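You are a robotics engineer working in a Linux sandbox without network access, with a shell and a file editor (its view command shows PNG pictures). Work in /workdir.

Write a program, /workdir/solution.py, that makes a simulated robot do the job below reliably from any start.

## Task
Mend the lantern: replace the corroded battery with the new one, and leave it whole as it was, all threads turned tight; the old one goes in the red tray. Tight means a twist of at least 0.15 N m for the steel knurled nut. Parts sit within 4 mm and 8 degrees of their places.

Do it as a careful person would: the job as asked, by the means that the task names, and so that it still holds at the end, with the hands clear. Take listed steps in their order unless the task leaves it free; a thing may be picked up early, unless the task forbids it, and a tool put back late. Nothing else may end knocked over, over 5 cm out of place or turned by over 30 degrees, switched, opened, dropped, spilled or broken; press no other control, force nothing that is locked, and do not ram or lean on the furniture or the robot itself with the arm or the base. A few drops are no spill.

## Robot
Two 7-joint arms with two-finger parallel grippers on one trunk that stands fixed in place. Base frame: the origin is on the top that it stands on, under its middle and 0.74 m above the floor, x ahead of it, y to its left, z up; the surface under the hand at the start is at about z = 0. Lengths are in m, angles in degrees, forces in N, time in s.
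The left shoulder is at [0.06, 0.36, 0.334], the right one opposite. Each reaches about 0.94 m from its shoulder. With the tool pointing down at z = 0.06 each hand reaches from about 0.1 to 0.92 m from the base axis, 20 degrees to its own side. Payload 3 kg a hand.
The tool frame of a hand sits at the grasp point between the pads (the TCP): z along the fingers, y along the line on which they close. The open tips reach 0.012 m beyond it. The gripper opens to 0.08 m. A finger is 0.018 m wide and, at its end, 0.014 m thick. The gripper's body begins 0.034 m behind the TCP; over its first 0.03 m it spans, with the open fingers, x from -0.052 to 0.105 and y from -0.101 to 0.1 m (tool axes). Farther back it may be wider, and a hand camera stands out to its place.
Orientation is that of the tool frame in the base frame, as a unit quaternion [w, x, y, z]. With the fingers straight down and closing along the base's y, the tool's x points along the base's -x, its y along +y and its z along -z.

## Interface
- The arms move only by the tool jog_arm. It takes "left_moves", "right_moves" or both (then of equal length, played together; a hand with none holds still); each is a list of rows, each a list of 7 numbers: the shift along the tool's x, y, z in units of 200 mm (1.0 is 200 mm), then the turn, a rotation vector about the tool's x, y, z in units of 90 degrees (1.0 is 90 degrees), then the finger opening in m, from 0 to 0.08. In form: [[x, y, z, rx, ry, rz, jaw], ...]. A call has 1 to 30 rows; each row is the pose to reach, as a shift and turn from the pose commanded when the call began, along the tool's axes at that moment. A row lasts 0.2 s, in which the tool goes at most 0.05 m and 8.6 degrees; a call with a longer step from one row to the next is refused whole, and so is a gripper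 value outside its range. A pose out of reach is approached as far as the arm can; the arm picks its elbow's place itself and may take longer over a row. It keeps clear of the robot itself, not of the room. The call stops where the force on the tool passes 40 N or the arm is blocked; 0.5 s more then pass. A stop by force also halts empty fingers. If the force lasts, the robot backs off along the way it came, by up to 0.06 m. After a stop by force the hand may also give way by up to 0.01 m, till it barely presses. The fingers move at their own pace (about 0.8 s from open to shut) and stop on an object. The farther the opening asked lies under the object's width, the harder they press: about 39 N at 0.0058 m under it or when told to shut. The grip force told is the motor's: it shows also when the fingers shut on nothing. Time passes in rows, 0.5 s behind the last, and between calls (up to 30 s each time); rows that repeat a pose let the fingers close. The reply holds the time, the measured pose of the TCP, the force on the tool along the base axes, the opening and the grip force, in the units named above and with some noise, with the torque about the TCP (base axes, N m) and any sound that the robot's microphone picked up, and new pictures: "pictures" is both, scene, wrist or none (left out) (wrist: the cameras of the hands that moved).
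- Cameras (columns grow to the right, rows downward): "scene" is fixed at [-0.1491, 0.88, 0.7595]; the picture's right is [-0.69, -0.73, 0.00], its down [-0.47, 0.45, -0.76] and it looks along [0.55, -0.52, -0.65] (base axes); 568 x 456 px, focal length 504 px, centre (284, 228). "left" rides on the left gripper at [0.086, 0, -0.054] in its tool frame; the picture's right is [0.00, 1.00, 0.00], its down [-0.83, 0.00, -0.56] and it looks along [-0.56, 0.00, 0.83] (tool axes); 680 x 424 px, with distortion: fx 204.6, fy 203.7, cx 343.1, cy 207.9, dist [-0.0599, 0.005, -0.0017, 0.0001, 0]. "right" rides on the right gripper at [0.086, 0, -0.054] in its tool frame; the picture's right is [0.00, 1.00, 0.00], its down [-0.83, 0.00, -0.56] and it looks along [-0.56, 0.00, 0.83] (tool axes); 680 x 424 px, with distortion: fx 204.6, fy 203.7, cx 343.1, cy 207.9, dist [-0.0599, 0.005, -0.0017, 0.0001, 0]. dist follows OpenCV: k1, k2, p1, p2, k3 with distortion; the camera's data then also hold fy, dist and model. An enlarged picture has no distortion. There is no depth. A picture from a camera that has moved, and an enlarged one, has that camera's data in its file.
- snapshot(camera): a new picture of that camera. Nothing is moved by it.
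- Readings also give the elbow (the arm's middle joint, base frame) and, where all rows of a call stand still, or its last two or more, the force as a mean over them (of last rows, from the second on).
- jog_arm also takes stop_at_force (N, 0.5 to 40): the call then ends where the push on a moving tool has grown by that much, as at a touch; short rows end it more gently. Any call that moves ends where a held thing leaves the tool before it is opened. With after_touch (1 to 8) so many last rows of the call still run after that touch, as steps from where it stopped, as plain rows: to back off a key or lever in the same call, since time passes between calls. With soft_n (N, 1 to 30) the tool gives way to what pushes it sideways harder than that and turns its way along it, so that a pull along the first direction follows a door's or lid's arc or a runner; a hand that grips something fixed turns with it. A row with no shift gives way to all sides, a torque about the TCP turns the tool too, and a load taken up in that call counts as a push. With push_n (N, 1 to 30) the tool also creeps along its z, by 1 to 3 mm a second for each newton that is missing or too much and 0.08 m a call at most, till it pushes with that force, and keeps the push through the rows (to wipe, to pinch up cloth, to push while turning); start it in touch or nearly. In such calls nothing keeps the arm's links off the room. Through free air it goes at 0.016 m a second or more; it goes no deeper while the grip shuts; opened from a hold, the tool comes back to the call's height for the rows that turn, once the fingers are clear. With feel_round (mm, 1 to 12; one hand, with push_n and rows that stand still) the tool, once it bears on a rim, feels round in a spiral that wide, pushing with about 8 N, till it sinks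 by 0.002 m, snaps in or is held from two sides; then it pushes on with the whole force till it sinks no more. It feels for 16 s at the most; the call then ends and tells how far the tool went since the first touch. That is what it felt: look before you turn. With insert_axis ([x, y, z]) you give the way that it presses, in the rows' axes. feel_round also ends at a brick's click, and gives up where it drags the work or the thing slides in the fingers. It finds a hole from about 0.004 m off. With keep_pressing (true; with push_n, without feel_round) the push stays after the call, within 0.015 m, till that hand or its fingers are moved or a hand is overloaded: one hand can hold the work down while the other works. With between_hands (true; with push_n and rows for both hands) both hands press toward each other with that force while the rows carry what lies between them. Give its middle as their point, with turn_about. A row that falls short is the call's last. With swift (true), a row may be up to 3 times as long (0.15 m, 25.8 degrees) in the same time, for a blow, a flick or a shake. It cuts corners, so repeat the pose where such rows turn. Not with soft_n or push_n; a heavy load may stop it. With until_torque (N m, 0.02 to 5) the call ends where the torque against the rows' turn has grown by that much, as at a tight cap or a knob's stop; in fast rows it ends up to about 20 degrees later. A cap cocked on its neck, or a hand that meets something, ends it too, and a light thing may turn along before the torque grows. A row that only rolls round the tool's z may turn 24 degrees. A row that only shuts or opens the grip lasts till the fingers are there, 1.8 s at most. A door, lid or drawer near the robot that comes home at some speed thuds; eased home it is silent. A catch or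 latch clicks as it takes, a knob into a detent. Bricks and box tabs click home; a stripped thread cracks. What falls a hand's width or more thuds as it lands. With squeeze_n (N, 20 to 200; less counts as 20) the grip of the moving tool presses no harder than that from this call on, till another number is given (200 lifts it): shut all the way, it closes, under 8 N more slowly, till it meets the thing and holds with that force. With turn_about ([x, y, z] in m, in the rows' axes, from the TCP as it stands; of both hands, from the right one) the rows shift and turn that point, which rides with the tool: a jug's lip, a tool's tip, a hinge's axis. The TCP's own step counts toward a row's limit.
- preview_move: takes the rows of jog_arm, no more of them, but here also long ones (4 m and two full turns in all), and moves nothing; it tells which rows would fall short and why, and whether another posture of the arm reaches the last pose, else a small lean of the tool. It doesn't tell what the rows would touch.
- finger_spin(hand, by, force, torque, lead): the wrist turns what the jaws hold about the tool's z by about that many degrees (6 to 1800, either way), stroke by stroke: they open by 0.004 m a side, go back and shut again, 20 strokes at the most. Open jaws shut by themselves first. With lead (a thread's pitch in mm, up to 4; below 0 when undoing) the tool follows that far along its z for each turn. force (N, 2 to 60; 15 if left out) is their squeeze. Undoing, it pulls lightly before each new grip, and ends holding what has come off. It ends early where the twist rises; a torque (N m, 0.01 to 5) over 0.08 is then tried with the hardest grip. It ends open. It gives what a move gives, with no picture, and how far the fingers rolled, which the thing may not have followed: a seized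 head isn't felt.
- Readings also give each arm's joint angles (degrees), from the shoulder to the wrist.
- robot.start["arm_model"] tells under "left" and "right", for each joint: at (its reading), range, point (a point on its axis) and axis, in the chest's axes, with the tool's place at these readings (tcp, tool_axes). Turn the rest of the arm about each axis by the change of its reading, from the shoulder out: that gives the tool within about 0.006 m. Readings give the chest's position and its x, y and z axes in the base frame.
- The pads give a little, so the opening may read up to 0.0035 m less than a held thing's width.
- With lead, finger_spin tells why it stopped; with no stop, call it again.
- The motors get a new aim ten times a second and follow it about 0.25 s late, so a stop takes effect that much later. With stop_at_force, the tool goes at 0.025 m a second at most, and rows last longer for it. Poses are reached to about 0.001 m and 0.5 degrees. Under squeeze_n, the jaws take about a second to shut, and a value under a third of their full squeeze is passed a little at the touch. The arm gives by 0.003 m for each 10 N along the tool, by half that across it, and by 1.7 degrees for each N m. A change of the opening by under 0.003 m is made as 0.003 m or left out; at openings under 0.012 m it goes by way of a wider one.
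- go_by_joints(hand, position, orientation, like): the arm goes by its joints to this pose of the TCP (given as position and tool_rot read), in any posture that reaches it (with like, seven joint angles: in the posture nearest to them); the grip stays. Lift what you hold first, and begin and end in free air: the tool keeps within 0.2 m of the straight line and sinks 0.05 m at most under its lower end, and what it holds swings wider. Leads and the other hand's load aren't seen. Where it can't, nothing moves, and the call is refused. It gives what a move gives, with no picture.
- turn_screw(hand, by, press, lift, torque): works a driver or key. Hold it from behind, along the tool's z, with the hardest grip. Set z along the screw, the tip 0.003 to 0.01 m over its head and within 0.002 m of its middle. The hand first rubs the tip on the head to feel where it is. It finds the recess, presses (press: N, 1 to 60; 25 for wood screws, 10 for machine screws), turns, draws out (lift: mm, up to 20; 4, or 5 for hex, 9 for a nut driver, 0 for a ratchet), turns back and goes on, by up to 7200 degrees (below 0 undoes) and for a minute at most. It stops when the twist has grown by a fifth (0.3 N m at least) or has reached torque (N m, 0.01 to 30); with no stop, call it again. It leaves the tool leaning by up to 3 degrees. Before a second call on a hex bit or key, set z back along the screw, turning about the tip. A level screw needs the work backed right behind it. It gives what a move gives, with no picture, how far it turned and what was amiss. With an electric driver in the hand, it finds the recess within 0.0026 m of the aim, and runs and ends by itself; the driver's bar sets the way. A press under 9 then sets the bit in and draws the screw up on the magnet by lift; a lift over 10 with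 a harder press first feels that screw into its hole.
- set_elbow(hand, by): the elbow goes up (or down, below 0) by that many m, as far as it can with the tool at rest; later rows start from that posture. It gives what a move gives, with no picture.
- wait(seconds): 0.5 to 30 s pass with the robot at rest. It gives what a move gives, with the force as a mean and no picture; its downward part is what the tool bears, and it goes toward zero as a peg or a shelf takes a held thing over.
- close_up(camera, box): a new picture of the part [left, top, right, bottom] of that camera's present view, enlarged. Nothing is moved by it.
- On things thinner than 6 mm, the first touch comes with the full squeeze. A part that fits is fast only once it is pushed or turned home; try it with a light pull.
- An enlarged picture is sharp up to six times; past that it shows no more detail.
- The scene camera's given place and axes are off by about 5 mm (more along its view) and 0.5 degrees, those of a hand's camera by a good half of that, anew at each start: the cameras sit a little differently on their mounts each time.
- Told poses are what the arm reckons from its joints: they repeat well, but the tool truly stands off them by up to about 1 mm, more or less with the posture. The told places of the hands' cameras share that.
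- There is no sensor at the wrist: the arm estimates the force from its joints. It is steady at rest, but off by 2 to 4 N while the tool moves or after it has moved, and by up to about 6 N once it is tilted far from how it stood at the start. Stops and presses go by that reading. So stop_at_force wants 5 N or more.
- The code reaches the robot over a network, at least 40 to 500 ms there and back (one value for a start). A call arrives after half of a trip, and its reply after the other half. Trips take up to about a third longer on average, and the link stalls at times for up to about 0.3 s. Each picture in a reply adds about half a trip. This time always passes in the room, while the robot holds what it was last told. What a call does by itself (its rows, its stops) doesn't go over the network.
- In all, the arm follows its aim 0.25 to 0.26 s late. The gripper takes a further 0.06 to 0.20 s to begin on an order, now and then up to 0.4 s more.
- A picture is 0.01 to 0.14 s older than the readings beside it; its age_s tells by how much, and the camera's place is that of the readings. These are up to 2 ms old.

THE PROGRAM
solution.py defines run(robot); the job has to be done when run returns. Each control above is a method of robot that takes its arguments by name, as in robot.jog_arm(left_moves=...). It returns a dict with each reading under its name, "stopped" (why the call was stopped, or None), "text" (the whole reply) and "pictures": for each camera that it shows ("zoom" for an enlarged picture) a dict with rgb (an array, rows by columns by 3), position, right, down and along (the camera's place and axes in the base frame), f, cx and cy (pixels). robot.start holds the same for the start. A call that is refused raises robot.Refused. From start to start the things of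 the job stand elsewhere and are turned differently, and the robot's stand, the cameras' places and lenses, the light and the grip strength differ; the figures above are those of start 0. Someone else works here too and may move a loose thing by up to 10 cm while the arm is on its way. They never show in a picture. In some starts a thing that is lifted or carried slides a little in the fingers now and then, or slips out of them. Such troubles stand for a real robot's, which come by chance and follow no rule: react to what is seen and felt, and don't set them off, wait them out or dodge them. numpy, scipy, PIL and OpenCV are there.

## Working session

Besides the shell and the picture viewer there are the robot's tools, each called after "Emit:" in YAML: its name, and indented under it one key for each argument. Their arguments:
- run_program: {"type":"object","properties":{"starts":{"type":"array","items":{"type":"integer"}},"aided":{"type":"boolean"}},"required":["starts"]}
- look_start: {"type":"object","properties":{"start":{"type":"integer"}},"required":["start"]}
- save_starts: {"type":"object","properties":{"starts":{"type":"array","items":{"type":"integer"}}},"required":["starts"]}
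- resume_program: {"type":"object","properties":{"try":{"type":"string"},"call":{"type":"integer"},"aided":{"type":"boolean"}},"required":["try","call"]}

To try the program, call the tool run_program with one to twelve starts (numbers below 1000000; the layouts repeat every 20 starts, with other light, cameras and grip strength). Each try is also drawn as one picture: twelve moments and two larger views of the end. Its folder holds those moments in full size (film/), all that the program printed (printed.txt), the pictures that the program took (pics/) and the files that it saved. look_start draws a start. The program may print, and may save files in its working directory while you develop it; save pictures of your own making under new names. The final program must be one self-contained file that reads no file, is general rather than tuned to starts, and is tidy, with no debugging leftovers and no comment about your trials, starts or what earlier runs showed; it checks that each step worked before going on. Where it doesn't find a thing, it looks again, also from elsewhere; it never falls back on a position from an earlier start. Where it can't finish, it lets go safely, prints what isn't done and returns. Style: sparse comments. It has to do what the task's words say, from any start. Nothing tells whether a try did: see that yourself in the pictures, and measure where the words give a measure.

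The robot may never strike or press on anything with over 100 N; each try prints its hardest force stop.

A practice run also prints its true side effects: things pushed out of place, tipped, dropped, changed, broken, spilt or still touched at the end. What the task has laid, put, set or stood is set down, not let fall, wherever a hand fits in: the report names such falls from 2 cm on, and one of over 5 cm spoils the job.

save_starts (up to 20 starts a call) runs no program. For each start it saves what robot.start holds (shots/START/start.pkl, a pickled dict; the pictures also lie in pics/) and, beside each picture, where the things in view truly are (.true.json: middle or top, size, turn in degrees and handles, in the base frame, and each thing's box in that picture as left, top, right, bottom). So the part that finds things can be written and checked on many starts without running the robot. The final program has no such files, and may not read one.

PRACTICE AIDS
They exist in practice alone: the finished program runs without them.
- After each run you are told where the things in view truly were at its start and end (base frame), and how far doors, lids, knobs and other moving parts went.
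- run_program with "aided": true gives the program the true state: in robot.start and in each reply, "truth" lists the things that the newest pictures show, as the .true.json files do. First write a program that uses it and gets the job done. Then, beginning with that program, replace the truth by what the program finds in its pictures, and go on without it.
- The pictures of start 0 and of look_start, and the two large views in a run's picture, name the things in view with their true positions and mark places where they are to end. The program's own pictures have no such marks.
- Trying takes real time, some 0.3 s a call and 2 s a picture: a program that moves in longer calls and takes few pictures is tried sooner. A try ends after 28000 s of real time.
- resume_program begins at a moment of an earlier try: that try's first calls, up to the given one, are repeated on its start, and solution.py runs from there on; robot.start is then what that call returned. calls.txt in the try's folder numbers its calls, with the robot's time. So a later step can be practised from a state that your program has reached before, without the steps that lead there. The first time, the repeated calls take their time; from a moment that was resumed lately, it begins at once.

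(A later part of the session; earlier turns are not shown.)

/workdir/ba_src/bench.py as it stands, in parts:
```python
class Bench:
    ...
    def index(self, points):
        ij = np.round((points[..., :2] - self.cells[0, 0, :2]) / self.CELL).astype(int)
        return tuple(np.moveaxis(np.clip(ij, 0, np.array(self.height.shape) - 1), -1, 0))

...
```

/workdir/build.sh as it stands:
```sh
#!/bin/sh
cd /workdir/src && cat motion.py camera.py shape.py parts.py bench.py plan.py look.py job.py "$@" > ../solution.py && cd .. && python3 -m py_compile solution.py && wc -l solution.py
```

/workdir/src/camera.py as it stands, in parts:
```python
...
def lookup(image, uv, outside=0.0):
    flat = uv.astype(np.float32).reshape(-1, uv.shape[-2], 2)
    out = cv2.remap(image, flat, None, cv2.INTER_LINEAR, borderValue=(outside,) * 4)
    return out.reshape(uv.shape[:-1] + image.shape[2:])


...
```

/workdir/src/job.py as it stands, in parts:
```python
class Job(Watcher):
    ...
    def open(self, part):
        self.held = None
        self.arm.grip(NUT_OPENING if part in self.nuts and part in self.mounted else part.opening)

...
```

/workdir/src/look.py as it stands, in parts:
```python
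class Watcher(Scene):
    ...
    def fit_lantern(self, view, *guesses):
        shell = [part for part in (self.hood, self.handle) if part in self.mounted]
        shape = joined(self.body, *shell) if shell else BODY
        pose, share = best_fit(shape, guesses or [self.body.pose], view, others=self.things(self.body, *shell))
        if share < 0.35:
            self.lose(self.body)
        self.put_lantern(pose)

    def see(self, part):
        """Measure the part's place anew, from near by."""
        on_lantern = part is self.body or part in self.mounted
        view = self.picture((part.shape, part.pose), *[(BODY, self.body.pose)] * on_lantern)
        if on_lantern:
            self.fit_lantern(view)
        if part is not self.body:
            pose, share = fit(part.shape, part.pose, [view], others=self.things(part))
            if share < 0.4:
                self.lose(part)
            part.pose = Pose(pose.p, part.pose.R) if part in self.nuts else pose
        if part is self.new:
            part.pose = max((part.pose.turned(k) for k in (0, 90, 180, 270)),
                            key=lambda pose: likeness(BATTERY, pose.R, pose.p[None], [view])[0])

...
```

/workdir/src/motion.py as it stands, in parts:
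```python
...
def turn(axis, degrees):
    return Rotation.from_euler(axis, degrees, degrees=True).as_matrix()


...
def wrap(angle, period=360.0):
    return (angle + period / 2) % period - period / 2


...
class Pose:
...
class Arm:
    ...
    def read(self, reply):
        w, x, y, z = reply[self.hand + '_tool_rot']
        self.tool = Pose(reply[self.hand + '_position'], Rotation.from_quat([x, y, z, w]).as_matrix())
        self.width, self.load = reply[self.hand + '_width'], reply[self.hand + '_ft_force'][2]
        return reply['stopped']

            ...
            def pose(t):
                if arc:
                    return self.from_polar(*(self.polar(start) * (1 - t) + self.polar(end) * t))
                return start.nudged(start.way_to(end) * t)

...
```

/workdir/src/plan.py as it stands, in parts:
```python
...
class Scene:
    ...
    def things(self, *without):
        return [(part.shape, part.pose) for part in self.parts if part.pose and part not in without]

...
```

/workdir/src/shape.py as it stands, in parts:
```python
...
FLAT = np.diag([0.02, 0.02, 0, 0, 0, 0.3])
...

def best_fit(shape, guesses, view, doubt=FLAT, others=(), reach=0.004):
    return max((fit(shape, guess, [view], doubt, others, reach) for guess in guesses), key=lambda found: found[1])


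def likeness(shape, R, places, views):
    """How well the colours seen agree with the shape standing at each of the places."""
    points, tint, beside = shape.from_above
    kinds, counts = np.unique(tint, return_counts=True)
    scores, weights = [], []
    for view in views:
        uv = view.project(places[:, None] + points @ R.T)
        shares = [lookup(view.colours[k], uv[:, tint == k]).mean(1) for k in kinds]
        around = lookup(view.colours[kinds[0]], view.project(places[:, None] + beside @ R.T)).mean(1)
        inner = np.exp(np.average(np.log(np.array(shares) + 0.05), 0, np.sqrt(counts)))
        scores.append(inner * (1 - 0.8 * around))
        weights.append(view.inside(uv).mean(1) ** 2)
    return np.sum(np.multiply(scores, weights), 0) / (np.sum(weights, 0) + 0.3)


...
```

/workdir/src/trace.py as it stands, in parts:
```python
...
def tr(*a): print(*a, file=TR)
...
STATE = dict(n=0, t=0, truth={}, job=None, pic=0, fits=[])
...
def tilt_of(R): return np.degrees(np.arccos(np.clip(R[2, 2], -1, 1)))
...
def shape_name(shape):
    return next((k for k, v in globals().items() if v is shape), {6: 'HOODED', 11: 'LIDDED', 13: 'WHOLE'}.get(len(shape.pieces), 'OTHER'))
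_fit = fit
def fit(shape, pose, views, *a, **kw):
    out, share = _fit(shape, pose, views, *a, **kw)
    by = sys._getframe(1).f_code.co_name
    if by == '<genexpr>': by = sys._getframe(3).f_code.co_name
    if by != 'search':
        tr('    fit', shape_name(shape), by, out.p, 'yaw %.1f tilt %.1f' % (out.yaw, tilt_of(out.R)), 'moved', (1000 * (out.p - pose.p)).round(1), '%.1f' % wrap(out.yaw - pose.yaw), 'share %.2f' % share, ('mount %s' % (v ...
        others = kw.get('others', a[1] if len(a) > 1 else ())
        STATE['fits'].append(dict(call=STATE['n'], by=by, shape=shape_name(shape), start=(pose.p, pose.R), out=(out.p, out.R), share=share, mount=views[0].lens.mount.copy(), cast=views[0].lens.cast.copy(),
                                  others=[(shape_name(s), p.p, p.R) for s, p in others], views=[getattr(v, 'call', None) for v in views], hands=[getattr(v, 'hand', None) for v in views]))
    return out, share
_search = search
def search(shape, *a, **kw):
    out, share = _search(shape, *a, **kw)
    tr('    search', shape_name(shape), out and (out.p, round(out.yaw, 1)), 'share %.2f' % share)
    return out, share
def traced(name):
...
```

Emit:
run_program:
  starts: [1,3]
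  aided: true

```text
start 1: the program ran to its end; ended at 1034 s after 441 calls; force stops 0; side effects: none; picture: runs/019_start1/film.png
truly, at the start (base frame, m): orange lantern middle [0.231, 0.401, 0.074], turned -83.0 degrees; new battery middle [0.337, 0.326, 0.053], turned -90.0 degrees; lantern hood middle [0.254, 0.403, 0.101], turned -83.0 degrees; lantern handle middle [0.254, 0.403, 0.147], turned -83.0 degrees; steel knurled nut middle [0.248, 0.446, 0.138], turned -83.0 degrees; steel knurled nut middle [0.259, 0.361, 0.138], turned -83.0 degrees; scrap tray top [0.235, 0.641, 0.004], turned -67.0 degrees; leaflet middle [0.607, 0.409, 0.133], turned -94.0 degrees; leaflet middle [0.582, -0.12, 0.133], turned -90.0 degrees; long valve cover middle [0.398, 0.03, 0.007], turned -90.0 degrees; red bolt carton middle [0.408, 0.284, 0.01], turned -98.0 degrees; rubber valve cap middle [0.283, 0.094, 0.006], turned -90.0 degrees; rubber valve cap middle [0.283, 0.048, 0.006], turned -90.0 degrees; rubber valve cap middle [0.283, 0.002, 0.006], turned -90.0 degrees; refilled battery middle [0.298, -0.12, 0.058], turned -90.0 degrees; red tray middle [0.235, 0.641, 0.015], turned -67.0 degrees
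truly, at the end (base frame, m): orange lantern middle [0.231, 0.401, 0.074], turned -83.0 degrees; lantern hood middle [0.254, 0.405, 0.101], turned -83.0 degrees; lantern handle middle [0.253, 0.404, 0.147], turned -83.0 degrees; steel knurled nut middle [0.249, 0.447, 0.138], turned 67.0 degrees; steel knurled nut middle [0.259, 0.361, 0.138], turned 108.0 degrees; corroded battery middle [0.237, 0.639, 0.057], turned -45.0 degrees; scrap tray top [0.235, 0.641, 0.004], turned -67.0 degrees; leaflet middle [0.582, -0.12, 0.133], turned -90.0 degrees; red bolt carton middle [0.408, 0.284, 0.01], turned -98.0 degrees; refilled battery middle [0.298, -0.12, 0.058], turned -90.0 degrees; leaflet middle [0.607, 0.409, 0.133], turned -94.0 degrees; red tray middle [0.235, 0.641, 0.015], turned -67.0 degrees; long valve cover middle [0.398, 0.03, 0.007], turned -90.0 degrees; rubber valve cap middle [0.283, 0.002, 0.006], turned -90.0 degrees
truly, parts that move: flat brown box inner wall turns from 90 (shut) to 0 (open) degrees: 0 at the start, 0 to 0 on the way, 0 at the end; flat brown box right front ear turns from 90 (shut) to 0 (open) degrees: -0 at the start, -0 to -0 on the way, -0 at the end; flat brown box wall top turns from 90 (shut) to 0 (open) degrees: -0 at the start, -0 to -0 on the way, -0 at the end; flat brown box front wall turns from 90 (shut) to 0 (open) degrees: -0 at the start, -0 to -0 on the way, -0 at the end; flat brown box right side turns from 90 (shut) to 0 (open) degrees: -0 at the start, -0 to -0 on the way, -0 at the end
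t=1034 calls=441

start 3: the program ran to its end; ended at 1022 s after 463 calls; force stops 0; side effects: none; picture: runs/019_start3/film.png
truly, at the start (base frame, m): orange lantern middle [0.268, 0.379, 0.074], turned -82.0 degrees; new battery middle [0.321, 0.265, 0.053], turned -101.0 degrees; lantern hood middle [0.29, 0.383, 0.101], turned -82.0 degrees; lantern handle middle [0.29, 0.383, 0.147], turned -82.0 degrees; steel knurled nut middle [0.284, 0.425, 0.138], turned -82.0 degrees; steel knurled nut middle [0.296, 0.34, 0.138], turned -82.0 degrees; scrap tray top [0.208, 0.582, 0.004], turned -97.0 degrees; leaflet middle [0.582, -0.12, 0.133], turned -90.0 degrees; long valve cover middle [0.398, 0.03, 0.007], turned -90.0 degrees; leaflet middle [0.55, 0.368, 0.133], turned -92.0 degrees; refilled battery middle [0.298, -0.12, 0.058], turned -90.0 degrees; rubber valve cap middle [0.283, 0.002, 0.006], turned -90.0 degrees; rubber valve cap middle [0.283, 0.048, 0.006], turned -90.0 degrees; rubber valve cap middle [0.283, 0.094, 0.006], turned -90.0 degrees; red tray middle [0.208, 0.582, 0.015], turned -97.0 degrees; rubber valve cap middle [0.233, 0.002, 0.006], turned -90.0 degrees
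truly, at the end (base frame, m): orange lantern middle [0.268, 0.38, 0.074], turned -82.0 degrees; lantern hood middle [0.291, 0.382, 0.101], turned -82.0 degrees; lantern handle middle [0.291, 0.382, 0.147], turned -82.0 degrees; steel knurled nut middle [0.285, 0.426, 0.138], turned 74.0 degrees; steel knurled nut middle [0.297, 0.34, 0.138], turned 106.0 degrees; corroded battery middle [0.216, 0.601, 0.057], turned -61.0 degrees; scrap tray top [0.209, 0.582, 0.004], turned -97.0 degrees; leaflet middle [0.55, 0.368, 0.133], turned -92.0 degrees; leaflet middle [0.582, -0.12, 0.133], turned -90.0 degrees; red bolt carton middle [0.408, 0.284, 0.01], turned -98.0 degrees; refilled battery middle [0.298, -0.12, 0.058], turned -90.0 degrees; red tray middle [0.209, 0.582, 0.015], turned -97.0 degrees; long valve cover middle [0.398, 0.03, 0.007], turned -90.0 degrees; rubber valve cap middle [0.283, 0.094, 0.006], turned -90.0 degrees; rubber valve cap middle [0.233, 0.094, 0.006], turned -90.0 degrees; rubber valve cap middle [0.283, 0.002, 0.006], turned -90.0 degrees
truly, parts that move: flat brown box right front ear turns from 90 (shut) to 0 (open) degrees: -0 at the start, -0 to -0 on the way, -0 at the end; flat brown box inner wall turns from 90 (shut) to 0 (open) degrees: 0 at the start, 0 to 0 on the way, 0 at the end; flat brown box wall top turns from 90 (shut) to 0 (open) degrees: -0 at the start, -0 to -0 on the way, -0 at the end; flat brown box front wall turns from 90 (shut) to 0 (open) degrees: -0 at the start, -0 to -0 on the way, -0 at the end; flat brown box right side turns from 90 (shut) to 0 (open) degrees: -0 at the start, -0 to -0 on the way, -0 at the end
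!! #186 the corroded battery is not where it was
!! #203 the corroded battery is nowhere to be seen
t=1022 calls=463
```

```bash
cd /workdir && grep -v "T \(leaflet\|red bolt\|long\|blue\)" runs/019_start3/trace.txt | awk '/REMOVE corroded/ {f=1} f' | head -120 | cut -c1-210
```

```text
REMOVE corroded battery t434
TAKE_OFF corroded battery t434
  #174 t441 jog15  [0.3499, 0.4827, 0.1641] yaw -54.8 tilt 0.1 f [0.0, 0.6, -1.9] tz 0.05 w 0.0694  
  #175 close_up [127, 93, 508, 330]
    fit BODY fit_lantern [ 0.3521  0.4819 -0.    ] yaw -55.2 tilt 0.0 moved [ 0.5 -0.3  0. ] -0.2 share 0.86 
    fit BATTERY see [0.3527 0.4814 0.005 ] yaw -54.5 tilt 0.0 moved [ 0.6 -0.5  0. ] 0.8 share 0.74 
  #176 t442 jog1  [0.3519, 0.4814, 0.1493] yaw -54.2 tilt 0.1 f [0.1, 1.1, -1.7] tz -0.02 w 0.0694  
  #177 t445 jog12 {'stop_at_force': 7} [0.3525, 0.4818, 0.1043] yaw -54.2 tilt 0.1 f [-0.9, 1.3, -1.2] tz 0.09 w 0.0694  
  #178 t446 jog2  [0.3525, 0.4818, 0.1043] yaw -54.2 tilt 0.1 f [-1.0, 1.3, -0.9] tz 0.1 w 0.0469  
  #179 t452 jog27  [0.3525, 0.4819, 0.2617] yaw -54.2 tilt 0.1 f [0.5, -0.2, -6.6] tz -0.08 w 0.0469  
  #180 snapshot 
      T corroded battery (0.352, 0.483, 0.215, -54.0, 0)
SET_DOWN t452
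  #181 t456 jog10  [0.2169, 0.6066, 0.1451] yaw -60.3 tilt 5.9 f [0.6, 1.2, -5.5] tz 0.04 w 0.0469  
  #182 close_up [173, 69, 504, 275]
      T corroded battery (0.214, 0.604, 0.099, -60.0, 6)
    fit TRAY see [0.2078 0.5784 0.    ] yaw 82.6 tilt 0.0 moved [-2.1  0.9  0. ] -0.1 share 0.77 
  #183 t460 jog18 {'stop_at_force': 6} [0.2185, 0.6065, 0.1061] yaw -60.2 tilt 5.9 f [-0.2, 1.0, -5.9] tz 0.18 w 0.0469 STOP stopped in row 18 (left hand): the force on the tool changed 
  #184 t462 jog2  [0.2184, 0.6064, 0.1059] yaw -60.2 tilt 5.9 f [-0.2, 0.9, -1.5] tz 0.11 w 0.0689  
  #185 t463 jog4  [0.2215, 0.6117, 0.1657] yaw -60.2 tilt 5.9 f [0.6, 1.1, -1.4] tz -0.01 w 0.0689  
  #186 close_up [216, 121, 442, 262]
      T corroded battery (0.216, 0.601, 0.057, -61.0, 0)
      T red tray (0.209, 0.582, 0.015, -97.0, 0)
    fit BATTERY see [0.2128 0.5986 0.004 ] yaw -61.3 tilt 0.0 moved [0.4 1.2 0. ] -1.4 share 0.38 
!! Trouble the corroded battery is not where it was
RECOVER t463
FREE_HAND t463
  #187 t465 jog1  [0.2216, 0.6117, 0.1659] yaw -60.2 tilt 5.9 f [0.6, 1.1, -1.4] tz -0.02 w 0.0689  
  #188 t466 jog2  [0.2216, 0.6117, 0.1659] yaw -60.2 tilt 5.9 f [0.7, 1.2, -1.5] tz -0.02 w 0.0769  
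  #189 t468 jog5  [0.2237, 0.6145, 0.2055] yaw -60.2 tilt 5.9 f [0.3, 1.1, -2.2] tz 0.02 w 0.0769  
FIND corroded battery t468
  #190 t470 jog8  [0.244, 0.6471, 0.3297] yaw -32.5 tilt 0.3 f [-0.4, -0.6, -1.6] tz 0.04 w 0.0769  
  #191 close_up [78, 0, 515, 273]
  #192 t473 jog11  [0.2439, 0.6464, 0.3299] yaw -107.8 tilt 0.2 f [0.5, 0.8, -1.3] tz -0.02 w 0.0769  
  #193 close_up [139, 43, 501, 269]
    search BATTERY (array([0.1989, 0.637 , 0.    ]), np.float64(-70.5)) share 0.29
  #194 t479 jog22  [0.2443, 0.6467, 0.3295] yaw 57.5 tilt 0.3 f [0.0, 0.7, -1.0] tz -0.08 w 0.0769  
  #195 close_up [108, 0, 546, 273]
  #196 t482 jog11  [0.2439, 0.6463, 0.3295] yaw 132.4 tilt 0.3 f [0.5, 0.4, -0.7] tz -0.03 w 0.0769  
  #197 close_up [150, 0, 615, 290]
    search BATTERY (array([0.2385, 0.6064, 0.    ]), np.float64(171.7)) share 0.36
  #198 t486 jog7  [0.2441, 0.6465, 0.3302] yaw 87.0 tilt 0.2 f [0.9, 0.5, -1.5] tz 0.06 w 0.0769  
  #199 close_up [17, 0, 663, 403]
  #200 t489 jog13  [0.2435, 0.6463, 0.3296] yaw -2.6 tilt 0.2 f [-0.3, 1.3, -1.6] tz 0.03 w 0.0769  
  #201 close_up [17, 0, 663, 403]
  #202 t493 jog15  [0.244, 0.6464, 0.3295] yaw -107.7 tilt 0.2 f [0.6, 0.5, -1.5] tz 0.1 w 0.0769  
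  #203 close_up [17, 0, 663, 403]
    search BATTERY (array([0.1907, 0.6106, 0.    ]), np.float64(-7.4)) share 0.40
!! Trouble the corroded battery is nowhere to be seen
RECOVER t493
FREE_HAND t493
  #204 t496 jog1  [0.2441, 0.6464, 0.3295] yaw -107.5 tilt 0.2 f [0.5, 0.7, -1.5] tz 0.1 w 0.0769  
  #205 t497 jog2  [0.2441, 0.6464, 0.3294] yaw -107.5 tilt 0.2 f [0.4, 0.5, -1.4] tz 0.1 w 0.0799  
  #206 t498 jog5  [0.244, 0.6463, 0.3695] yaw -107.5 tilt 0.2 f [0.7, 1.5, -2.3] tz 0.01 w 0.0799  
FIND corroded battery t498
  #207 t501 jog11  [0.2438, 0.6461, 0.3294] yaw -32.6 tilt 0.2 f [0.1, 1.0, -0.9] tz 0.09 w 0.0799  
  #208 close_up [76, 0, 515, 274]
  #209 t504 jog11  [0.2438, 0.6461, 0.3303] yaw -108.0 tilt 0.3 f [0.4, 1.1, -1.5] tz 0.16 w 0.0799  
  #210 close_up [139, 44, 501, 270]
    search BATTERY (array([0.2382, 0.6147, 0.    ]), np.float64(-150.3)) share 0.38
  #211 t511 jog22  [0.2435, 0.6465, 0.3304] yaw 57.4 tilt 0.3 f [0.6, 0.2, -0.8] tz 0.01 w 0.0799  
  #212 close_up [108, 0, 545, 273]
  #213 t514 jog11  [0.2439, 0.6461, 0.3304] yaw 132.4 tilt 0.3 f [-0.4, 1.5, -0.8] tz 0.08 w 0.0799  
  #214 close_up [149, 0, 615, 290]
    search BATTERY (array([0.239 , 0.6132, 0.    ]), np.float64(-152.9)) share 0.39
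  #215 t517 jog7  [0.2439, 0.6463, 0.33] yaw 87.2 tilt 0.1 f [0.5, 1.2, -1.7] tz 0.1 w 0.0799  
  #216 close_up [17, 0, 663, 403]
  #217 t521 jog13  [0.2435, 0.6459, 0.3299] yaw -2.7 tilt 0.3 f [-0.4, 0.8, -1.0] tz 0.06 w 0.0799  
  #218 close_up [17, 0, 663, 403]
  #219 t524 jog15  [0.2437, 0.6463, 0.3306] yaw -108.0 tilt 0.1 f [-0.1, 1.1, -1.3] tz -0.03 w 0.0799  
  #220 close_up [17, 0, 663, 403]
    search BATTERY (array([0.1907, 0.6107, 0.    ]), np.float64(-7.9)) share 0.44
REMOVE corroded battery t524
REFIT new battery t524
PICK_UP new battery t524
  #221 t530 jog15  [0.3305, 0.2623, 0.1445] yaw -10.1 tilt 9.9 f [-0.3, 1.6, -1.6] tz 0.0 w 0.0689  
  #222 close_up [233, 139, 450, 275]
    fit BATTERY see [0.3202 0.2651 0.    ] yaw -100.9 tilt 0.0 moved [0.3 1.1 0. ] -0.6 share 1.00 
  #223 t532 jog1  [0.3286, 0.2639, 0.1302] yaw -10.7 tilt 9.9 f [0.2, 0.7, -0.5] tz 0.14 w 0.0689  
  #224 t535 jog12 {'stop_at_force': 7} [0.3205, 0.265, 0.0862] yaw -10.7 tilt 9.9 f [0.4, 0.7, 0.1] tz 0.12 w 0.0689  
  #225 t537 jog2  [0.3205, 0.2652, 0.0862] yaw -10.9 tilt 9.8 f [0.1, 1.5, -0.2] tz 0.11 w 0.047  
  #226 t538 jog4  [0.3205, 0.2652, 0.1065] yaw -11.1 tilt 9.9 f [-0.1, 0.9, -6.2] tz 0.1 w 0.047  
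PARK new battery t538
SET_DOWN t538
  #227 t544 jog18  [0.3804, 0.5905, 0.1257] yaw 10.0 tilt 10.0 f [-0.3, 1.1, -5.9] tz 0.03 w 0.047  
  #228 t548 jog18 {'stop_at_force': 6} [0.3802, 0.5901, 0.0864] yaw 10.0 tilt 10.0 f [0.2, 0.7, -4.1] tz 0.16 w 0.047 STOP stopped in row 18 (left hand): the force on the tool changed 
  #229 t550 jog2  [0.3802, 0.59, 0.0863] yaw 10.0 tilt 10.0 f [0.3, 1.0, -1.0] tz 0.16 w 0.069  
  #230 t551 jog4  [0.3908, 0.5924, 0.145] yaw 10.0 tilt 10.0 f [0.3, 1.2, -2.4] tz 0.08 w 0.069  
  #231 close_up [232, 139, 449, 274]
      T new battery (0.38, 0.59, 0.053, -80.0, 0)
    fit BATTERY see [0.3798 0.5896 0.    ] yaw -80.2 tilt 0.0 moved [-0.2 -0.4  0. ] -0.2 share 1.00 
  #232 t555 jog14  [0.3805, 0.5891, 0.1596] yaw -80.3 tilt 0.2 f [0.7, 0.7, -1.0] tz 0.12 w 0.069  
  #233 close_up [230, 121, 451, 259]
    fit BATTERY see [0.38   0.5891 0.    ] yaw -79.9 tilt 0.0 moved [ 0.2 -0.6  0. ] 0.3 share 0.99 
  #234 t556 jog1  [0.3803, 0.589, 0.1444] yaw -80.2 tilt 0.2 f [1.4, 0.7, 0.3] tz 0.13 w 0.069  
  #235 t559 jog12 {'stop_at_force': 7} [0.3798, 0.5888, 0.0997] yaw -80.2 tilt 0.2 f [0.6, 0.8, -1.2] tz 0.04 w 0.069  
  #236 t561 jog2  [0.3798, 0.5887, 0.0998] yaw -79.7 tilt 0.0 f [-0.4, 0.4, 0.3] tz 0.1 w 0.0468  
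  #237 close_up [183, 143, 500, 341]
    fit BATTERY sight [0.3792 0.5896 0.0002] yaw -80.0 tilt 0.3 moved [-0.7  1.2  0.1] -0.2 share 0.96 
  #238 t562 jog4  [0.3795, 0.5884, 0.1197] yaw -79.7 tilt 0.0 f [1.4, 1.6, -7.2] tz 0.1 w 0.0468  
PUT_ON new battery t562
  #239 t565 jog9  [0.3786, 0.445, 0.2617] yaw -55.3 tilt 0.3 f [0.9, 0.6, -5.4] tz 0.12 w 0.0468  
  #240 close_up [93, 39, 578, 341]
      T new battery (0.378, 0.446, 0.215, -55.0, 0)
    fit BATTERY see_hold [0.3774 0.4454 0.1621] yaw -55.5 tilt 0.5 moved [ 0.   0.  -0.1] 0.0 share 0.95 
    fit BATTERY see_hold [0.3774 0.4454 0.1611] yaw -55.5 tilt 0.5 moved [0. 0. 3.] 0.0 share 0.61 
    fit BATTERY see_hold [0.3774 0.4454 0.1543] yaw -55.5 tilt 0.5 moved [0.  0.  0.2] 0.0 share 0.43 
    fit BATTERY see_hold [0.3774 0.4454 0.1524] yaw -55.5 tilt 0.5 moved [0.  0.  2.2] 0.0 share 0.47 
    fit BODY fit_lantern [ 0.3514  0.4826 -0.    ] yaw -54.9 tilt 0.0 moved [-0.7  0.6  0. ] 0.4 share 0.96 
    slide [0.  0.  0.1]
  #241 t567 jog2  [0.3518, 0.4821, 0.2618] yaw -55.0 tilt 0.3 f [1.2, 0.7, -6.1] tz 0.03 w 0.0468  
  #242 t574 jog30 {'stop_at_force': 6} [0.3517, 0.4824, 0.1876] yaw -55.0 tilt 0.3 f [0.8, 0.8, -5.0] tz 0.19 w 0.0468  
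  #243 t580 jog30 {'stop_at_force': 6} [0.352, 0.4827, 0.1137] yaw -55.0 tilt 0.2 f [0.3, -0.7, -4.9] tz 0.02 w 0.0468  
  #244 t582 jog5 {'stop_at_force': 6} [0.3517, 0.4818, 0.1046] yaw -55.0 tilt 0.1 f [0.5, -1.1, -3.9] tz 0.01 w 0.0468 STOP stopped in row 5 (left hand): the force on the tool changed  
  #245 t583 jog2  [0.3517, 0.4819, 0.1046] yaw -55.0 tilt 0.1 f [0.8, -1.0, -0.9] tz 0.0 w 0.0687  
  #246 t584 jog2  [0.3516, 0.4819, 0.1045] yaw -55.0 tilt 0.1 f [0.7, -1.0, -0.8] tz 0.0 w 0.0687  
  #247 t585 jog3  [0.3515, 0.4827, 0.1652] yaw -55.0 tilt 0.1 f [0.0, 0.7, -2.1] tz 0.01 w 0.0687  
  #248 close_up [126, 92, 504, 328]
      T orange lantern (0.333, 0.47, 0.074, -55.0, 0)
      T new battery (0.351, 0.483, 0.058, -55.0, 0)
```

View /workdir/runs/019_start3/film.png

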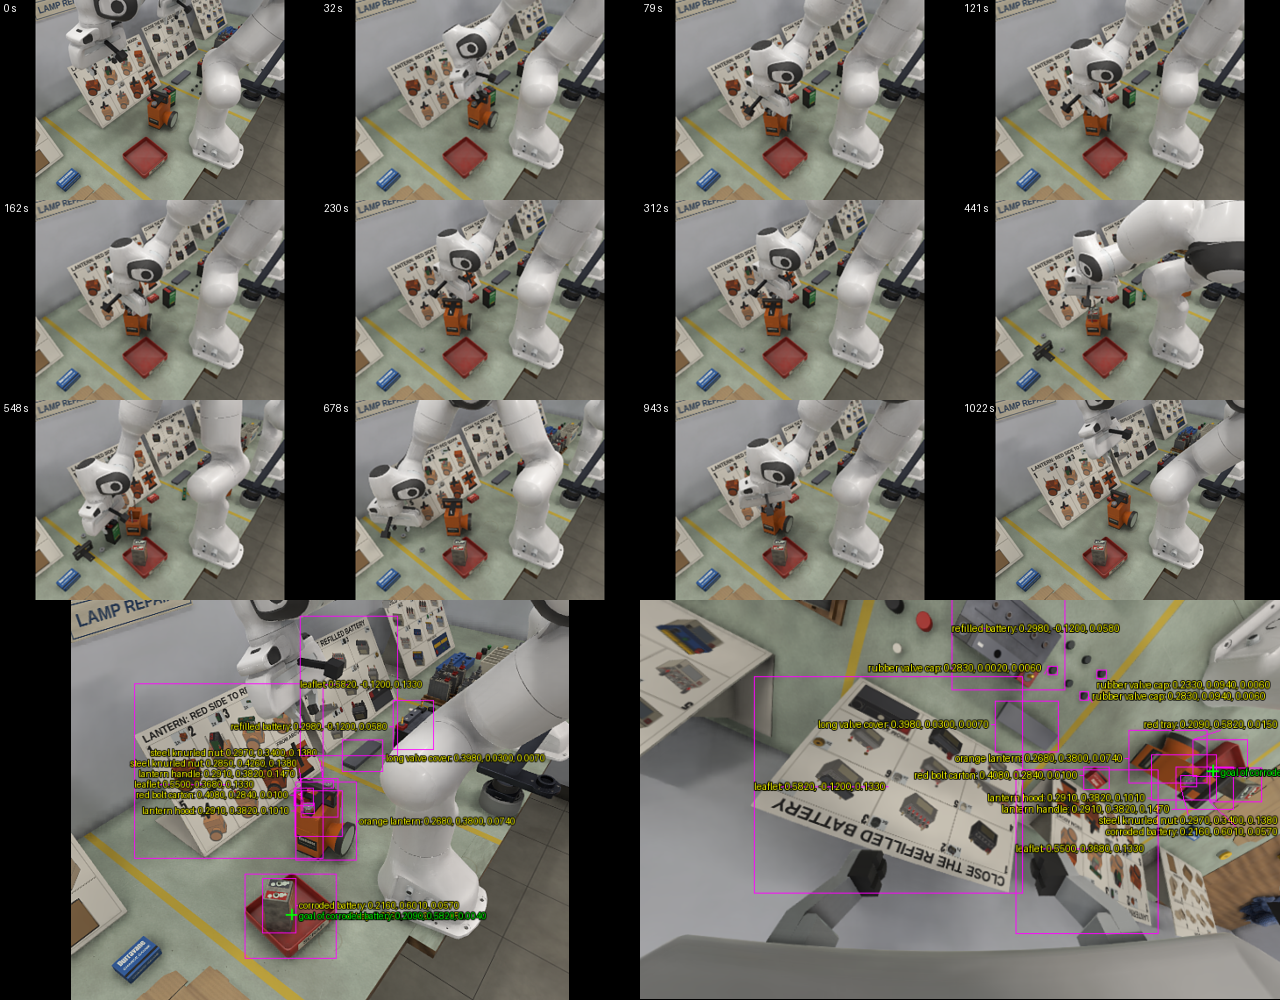

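```bash
cd /workdir && python3 - <<'E'
s=open('src/shape.py').read()
a=s.index("def best_fit"); b=s.index("def likeness")
s=s[:a]+'''def best_fit(shape, guesses, view, doubt=FLAT, others=(), reach=0.004):
    best = (None, -1.0)
    for guess in guesses:
        best = max(best, fit(shape, guess, [view], doubt, others, reach), key=lambda found: found[1])
        if best[1] > 0.8:
            break
    return best


def around(pose):
    return [pose] + [Pose(pose.p + turn('z', yaw)[:, 0] * 0.005, pose.R) for yaw in range(0, 360, 60)]


'''+s[b:]
s=s.replace("        around = lookup(","        spill = lookup(").replace("0.8 * around","0.8 * spill")
open('src/shape.py','w').write(s)
s=open('src/look.py').read()
s=s.replace("best_fit(shape, guesses or [self.body.pose], view","best_fit(shape, guesses or around(self.body.pose), view")
s=s.replace("pose, share = fit(part.shape, part.pose, [view], others=self.things(part))","pose, share = best_fit(part.shape, around(part.pose), view, others=self.things(part))")
open('src/look.py','w').write(s)
s=open('src/trace.py').read()
a=s.index("_fit = fit"); b=s.index("_search = search")
s=s[:a]+'''_fit = fit
def note_fit(by, shape, pose, out, share, views, others, calibrate=False):
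    tr('    fit', shape_name(shape), by, out.p, 'yaw %.1f tilt %.1f' % (out.yaw, tilt_of(out.R)), 'moved', (1000 * (out.p - pose.p)).round(1), '%.1f' % wrap(out.yaw - pose.yaw), 'share %.2f' % share, ('mount %s' % (views[0].lens.mount * 1000).round(1)) if calibrate else '')
    STATE['fits'].append(dict(call=STATE['n'], by=by, shape=shape_name(shape), start=(pose.p, pose.R), out=(out.p, out.R), share=share, mount=views[0].lens.mount.copy(), cast=views[0].lens.cast.copy(),
                              others=[(shape_name(s), p.p, p.R) for s, p in others], views=[getattr(v, 'call', None) for v in views], hands=[getattr(v, 'hand', None) for v in views]))
def fit(shape, pose, views, *a, **kw):
    out, share = _fit(shape, pose, views, *a, **kw)
    by = sys._getframe(1).f_code.co_name
    if by not in ('search', '_best_fit', 'best_fit'): note_fit(by, shape, pose, out, share, views, kw.get('others', a[1] if len(a) > 1 else ()), kw.get('calibrate'))
    return out, share
_best_fit = best_fit
def best_fit(shape, guesses, view, *a, **kw):
    out, share = _best_fit(shape, guesses, view, *a, **kw)
    note_fit(sys._getframe(1).f_code.co_name, shape, guesses[0], out, share, [view], kw.get('others', a[1] if len(a) > 1 else ()))
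    return out, share
'''+s[b:]
open('src/trace.py','w').write(s)
E
./build.sh trace.py; grep -h "fit .* share" runs/019_start*/trace.txt | awk '{k=$2" "$3; s=$NF; for(i=1;i<=NF;i++) if($i=="share") s=$(i+1); n[k]++; if(!(k in lo)||s<lo[k]) lo[k]=s; if(s>hi[k]) hi[k]=s; m[k]+=s} END{for(k in n) print k,n[k],lo[k],m[k]/n[k],hi[k]}' | sort; ./tv.sh 019_start1 "SCREW_ON" 75 170
```

```text
1274 solution.py
BATTERY see 12 0.38 0.890833 1.00
BATTERY see_hold 8 0.38 0.6 0.95
BATTERY sight 2 0.96 0.96 0.96
BODY fit_lantern 15 0.81 0.881333 0.97
BRIDGE see 8 0.96 0.9775 0.99
BRIDGE see_hold 12 0.12 0.586667 0.93
BRIDGE sight 2 0.95 0.96 0.97
HANDLE see 8 0.88 0.9425 0.98
HANDLE see_hold 8 0.25 0.5925 0.86
HANDLE sight 2 0.98 0.985 0.99
HOOD see 8 0.86 0.94 0.99
HOOD see_hold 8 0.15 0.5525 0.94
HOOD sight 2 0.89 0.895 0.90
HOODED fit_lantern 6 0.78 0.825 0.89
LIDDED fit_lantern 370 0.10 0.555811 0.98
NUT see 16 0.82 0.8975 0.94
NUT see_hold 16 0.34 0.615 0.96
NUT sight 4 0.86 0.9025 0.96
TRAY see 2 0.49 0.63 0.77
WHOLE calibrate 2 0.77 0.79 0.81
WHOLE survey 2 0.77 0.78 0.79
SCREW_ON nut t684
  #283 t686 jog6  [0.355, 0.4754, 0.1528] yaw -26.1 tilt 0.1 f [0.9, 0.9, 0.9] tz 0.05 w 0.0286  
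  #284 t695 jog30  [0.3554, 0.4753, 0.1522] yaw -26.1 tilt 0.1 f [0.2, -1.5, 1.0] tz 0.01 w 0.0288  
  #285 close_up [129, 17, 654, 344]
      T new battery (0.339, 0.516, 0.058, -67.0, 0)
      T contact bridge (0.339, 0.516, 0.111, -67.0, 0)
      T lantern hood (0.339, 0.517, 0.102, -67.0, 0)
      T lantern handle (0.339, 0.516, 0.147, -67.0, 0)
      T steel knurled nut (0.356, 0.475, 0.143, -78.0, 0)
    fit LIDDED fit_lantern [ 0.3386  0.5157 -0.    ] yaw -66.6 tilt 0.0 moved [0.  0.9 0. ] -0.4 share 0.68 
    fit LIDDED fit_lantern [0.3405 0.5165 0.    ] yaw -68.3 tilt 0.0 moved [-2.3  0.2  0. ] 3.9 share 0.29 
  #286 t697 jog1  [0.3553, 0.4762, 0.1524] yaw -26.5 tilt 0.2 f [-0.1, -1.3, 0.6] tz -0.07 w 0.0288  
  #287 t706 jog30  [0.3551, 0.4761, 0.1519] yaw -26.3 tilt 0.1 f [1.1, -2.7, 1.5] tz 0.01 w 0.029  
  #288 close_up [129, 16, 655, 345]
      T orange lantern (0.318, 0.507, 0.074, -68.0, 0)
      T new battery (0.339, 0.516, 0.058, -68.0, 0)
      T contact bridge (0.339, 0.516, 0.111, -68.0, 0)
      T lantern hood (0.339, 0.516, 0.102, -67.0, 0)
      T steel knurled nut (0.356, 0.476, 0.143, 50.0, 0)
    fit LIDDED fit_lantern [ 0.3386  0.5155 -0.    ] yaw -67.2 tilt 0.0 moved [-0.  -0.1  0. ] -0.5 share 0.65 
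    fit LIDDED fit_lantern [0.3403 0.5165 0.    ] yaw -68.7 tilt 0.0 moved [-2.5 -0.8  0. ] 3.9 share 0.30 
  #289 t708 jog1  [0.3551, 0.4761, 0.1519] yaw -27.4 tilt 0.1 f [0.7, -2.7, 1.6] tz 0.01 w 0.029  
  #290 t716 jog30  [0.3554, 0.4764, 0.151] yaw -26.9 tilt 0.3 f [1.2, 0.0, 0.2] tz 0.07 w 0.0286  
  #291 close_up [126, 16, 656, 347]
      T new battery (0.339, 0.515, 0.058, -68.0, 0)
      T lantern hood (0.339, 0.516, 0.102, -68.0, 0)
      T lantern handle (0.338, 0.515, 0.147, -67.0, 0)
      T steel knurled nut (0.481, 0.67, 0.007, 119.0, 0) (0.356, 0.476, 0.142, -177.0, 0)
    fit LIDDED fit_lantern [ 0.3387  0.5153 -0.    ] yaw -67.4 tilt 0.0 moved [ 0.1 -0.2  0. ] -0.2 share 0.58 
    fit LIDDED fit_lantern [0.3401 0.5163 0.    ] yaw -68.8 tilt 0.0 moved [-2.7 -0.7  0. ] 4.4 share 0.30 
  #292 t718 jog1  [0.3552, 0.4756, 0.151] yaw -27.5 tilt 0.3 f [0.3, 1.1, 0.4] tz 0.06 w 0.0286  
  #293 t727 jog30  [0.3552, 0.4758, 0.1508] yaw -27.3 tilt 0.2 f [-0.2, -0.8, 0.7] tz 0.2 w 0.0286  
  #294 close_up [126, 15, 659, 347]
      T new battery (0.339, 0.515, 0.058, -69.0, 0)
      T contact bridge (0.339, 0.515, 0.111, -68.0, 0)
      T lantern hood (0.34, 0.516, 0.102, -68.0, 0)
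      T lantern handle (0.339, 0.515, 0.147, -68.0, 0)
      T steel knurled nut (0.356, 0.475, 0.141, -56.0, 0)
    fit LIDDED fit_lantern [ 0.3395  0.5147 -0.    ] yaw -68.2 tilt 0.0 moved [ 0.8 -0.6  0. ] -0.9 share 0.63 
    fit LIDDED fit_lantern [0.3411 0.5158 0.    ] yaw -69.9 tilt 0.0 moved [-1.8 -1.   0. ] 3.5 share 0.29 
  #295 t729 jog1  [0.3553, 0.4742, 0.1505] yaw -28.6 tilt 0.2 f [0.5, -1.0, 0.2] tz 0.22 w 0.0286  
  #296 t738 jog30  [0.3555, 0.4753, 0.1504] yaw -28.0 tilt 0.2 f [0.4, -1.1, 1.0] tz 0.0 w 0.0288  
  #297 close_up [125, 15, 660, 349]
      T orange lantern (0.319, 0.506, 0.074, -69.0, 0)
      T new battery (0.339, 0.514, 0.058, -69.0, 0)
      T contact bridge (0.34, 0.515, 0.111, -69.0, 0)
      T lantern hood (0.34, 0.515, 0.102, -69.0, 0)
      T lantern handle (0.34, 0.515, 0.147, -69.0, 0)
      T steel knurled nut (0.356, 0.475, 0.141, 64.0, 0)
    fit LIDDED fit_lantern [ 0.3397  0.5145 -0.    ] yaw -68.6 tilt 0.0 moved [ 0.2 -0.2  0. ] -0.3 share 0.61 
    fit LIDDED fit_lantern [0.3415 0.5156 0.    ] yaw -70.2 tilt 0.0 moved [-2.3 -0.5  0. ] 4.0 share 0.27 
  #298 t740 jog1  [0.3561, 0.4743, 0.1489] yaw -28.5 tilt 0.1 f [0.8, -1.0, 0.8] tz 0.04 w 0.0288  
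  #299 t749 jog30  [0.3552, 0.4746, 0.1495] yaw -28.4 tilt 0.2 f [1.1, -0.8, 1.6] tz 0.04 w 0.0288  
  #300 close_up [125, 16, 661, 350]
      T orange lantern (0.319, 0.507, 0.074, -69.0, 0)
      T new battery (0.339, 0.515, 0.058, -70.0, 0)
      T contact bridge (0.339, 0.515, 0.111, -69.0, 0)
      T lantern hood (0.34, 0.516, 0.102, -69.0, 0)
      T steel knurled nut (0.481, 0.67, 0.007, 119.0, 0) (0.355, 0.475, 0.14, -175.0, 0)
    fit LIDDED fit_lantern [ 0.3397  0.5151 -0.    ] yaw -69.2 tilt 0.0 moved [-0.1  0.6  0. ] -0.6 share 0.63 
    fit LIDDED fit_lantern [0.3416 0.5159 0.    ] yaw -71.0 tilt 0.0 moved [-2.4 -0.   0. ] 3.5 share 0.28 
  #301 t751 jog1  [0.3552, 0.4744, 0.1493] yaw -29.4 tilt 0.3 f [0.7, -1.4, 1.3] tz 0.03 w 0.0288  
  #302 t760 jog30  [0.3546, 0.4748, 0.1485] yaw -29.0 tilt 0.3 f [1.6, 0.0, 1.8] tz 0.25 w 0.0288  
  #303 close_up [124, 15, 667, 354]
      T orange lantern (0.319, 0.507, 0.074, -70.0, 0)
      T new battery (0.34, 0.515, 0.058, -71.0, 0)
      T contact bridge (0.34, 0.515, 0.111, -70.0, 0)
      T lantern hood (0.34, 0.516, 0.102, -70.0, 0)
      T lantern handle (0.34, 0.515, 0.147, -70.0, 0)
      T steel knurled nut (0.355, 0.475, 0.139, -52.0, 0)
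    fit LIDDED fit_lantern [ 0.3397  0.5149 -0.    ] yaw -69.8 tilt 0.0 moved [ 0.1 -0.1  0. ] -0.7 share 0.63 
    fit LIDDED fit_lantern [0.3416 0.516  0.    ] yaw -71.4 tilt 0.0 moved [-2.3 -0.5  0. ] 3.8 share 0.30 
  #304 t762 jog1  [0.3547, 0.4747, 0.1484] yaw -30.0 tilt 0.3 f [1.5, 0.0, 2.0] tz 0.26 w 0.0288  
  #305 t770 jog30  [0.3547, 0.4749, 0.1474] yaw -29.5 tilt 0.1 f [0.7, 1.3, 0.3] tz -0.03 w 0.029  
  #306 close_up [121, 14, 668, 355]
```

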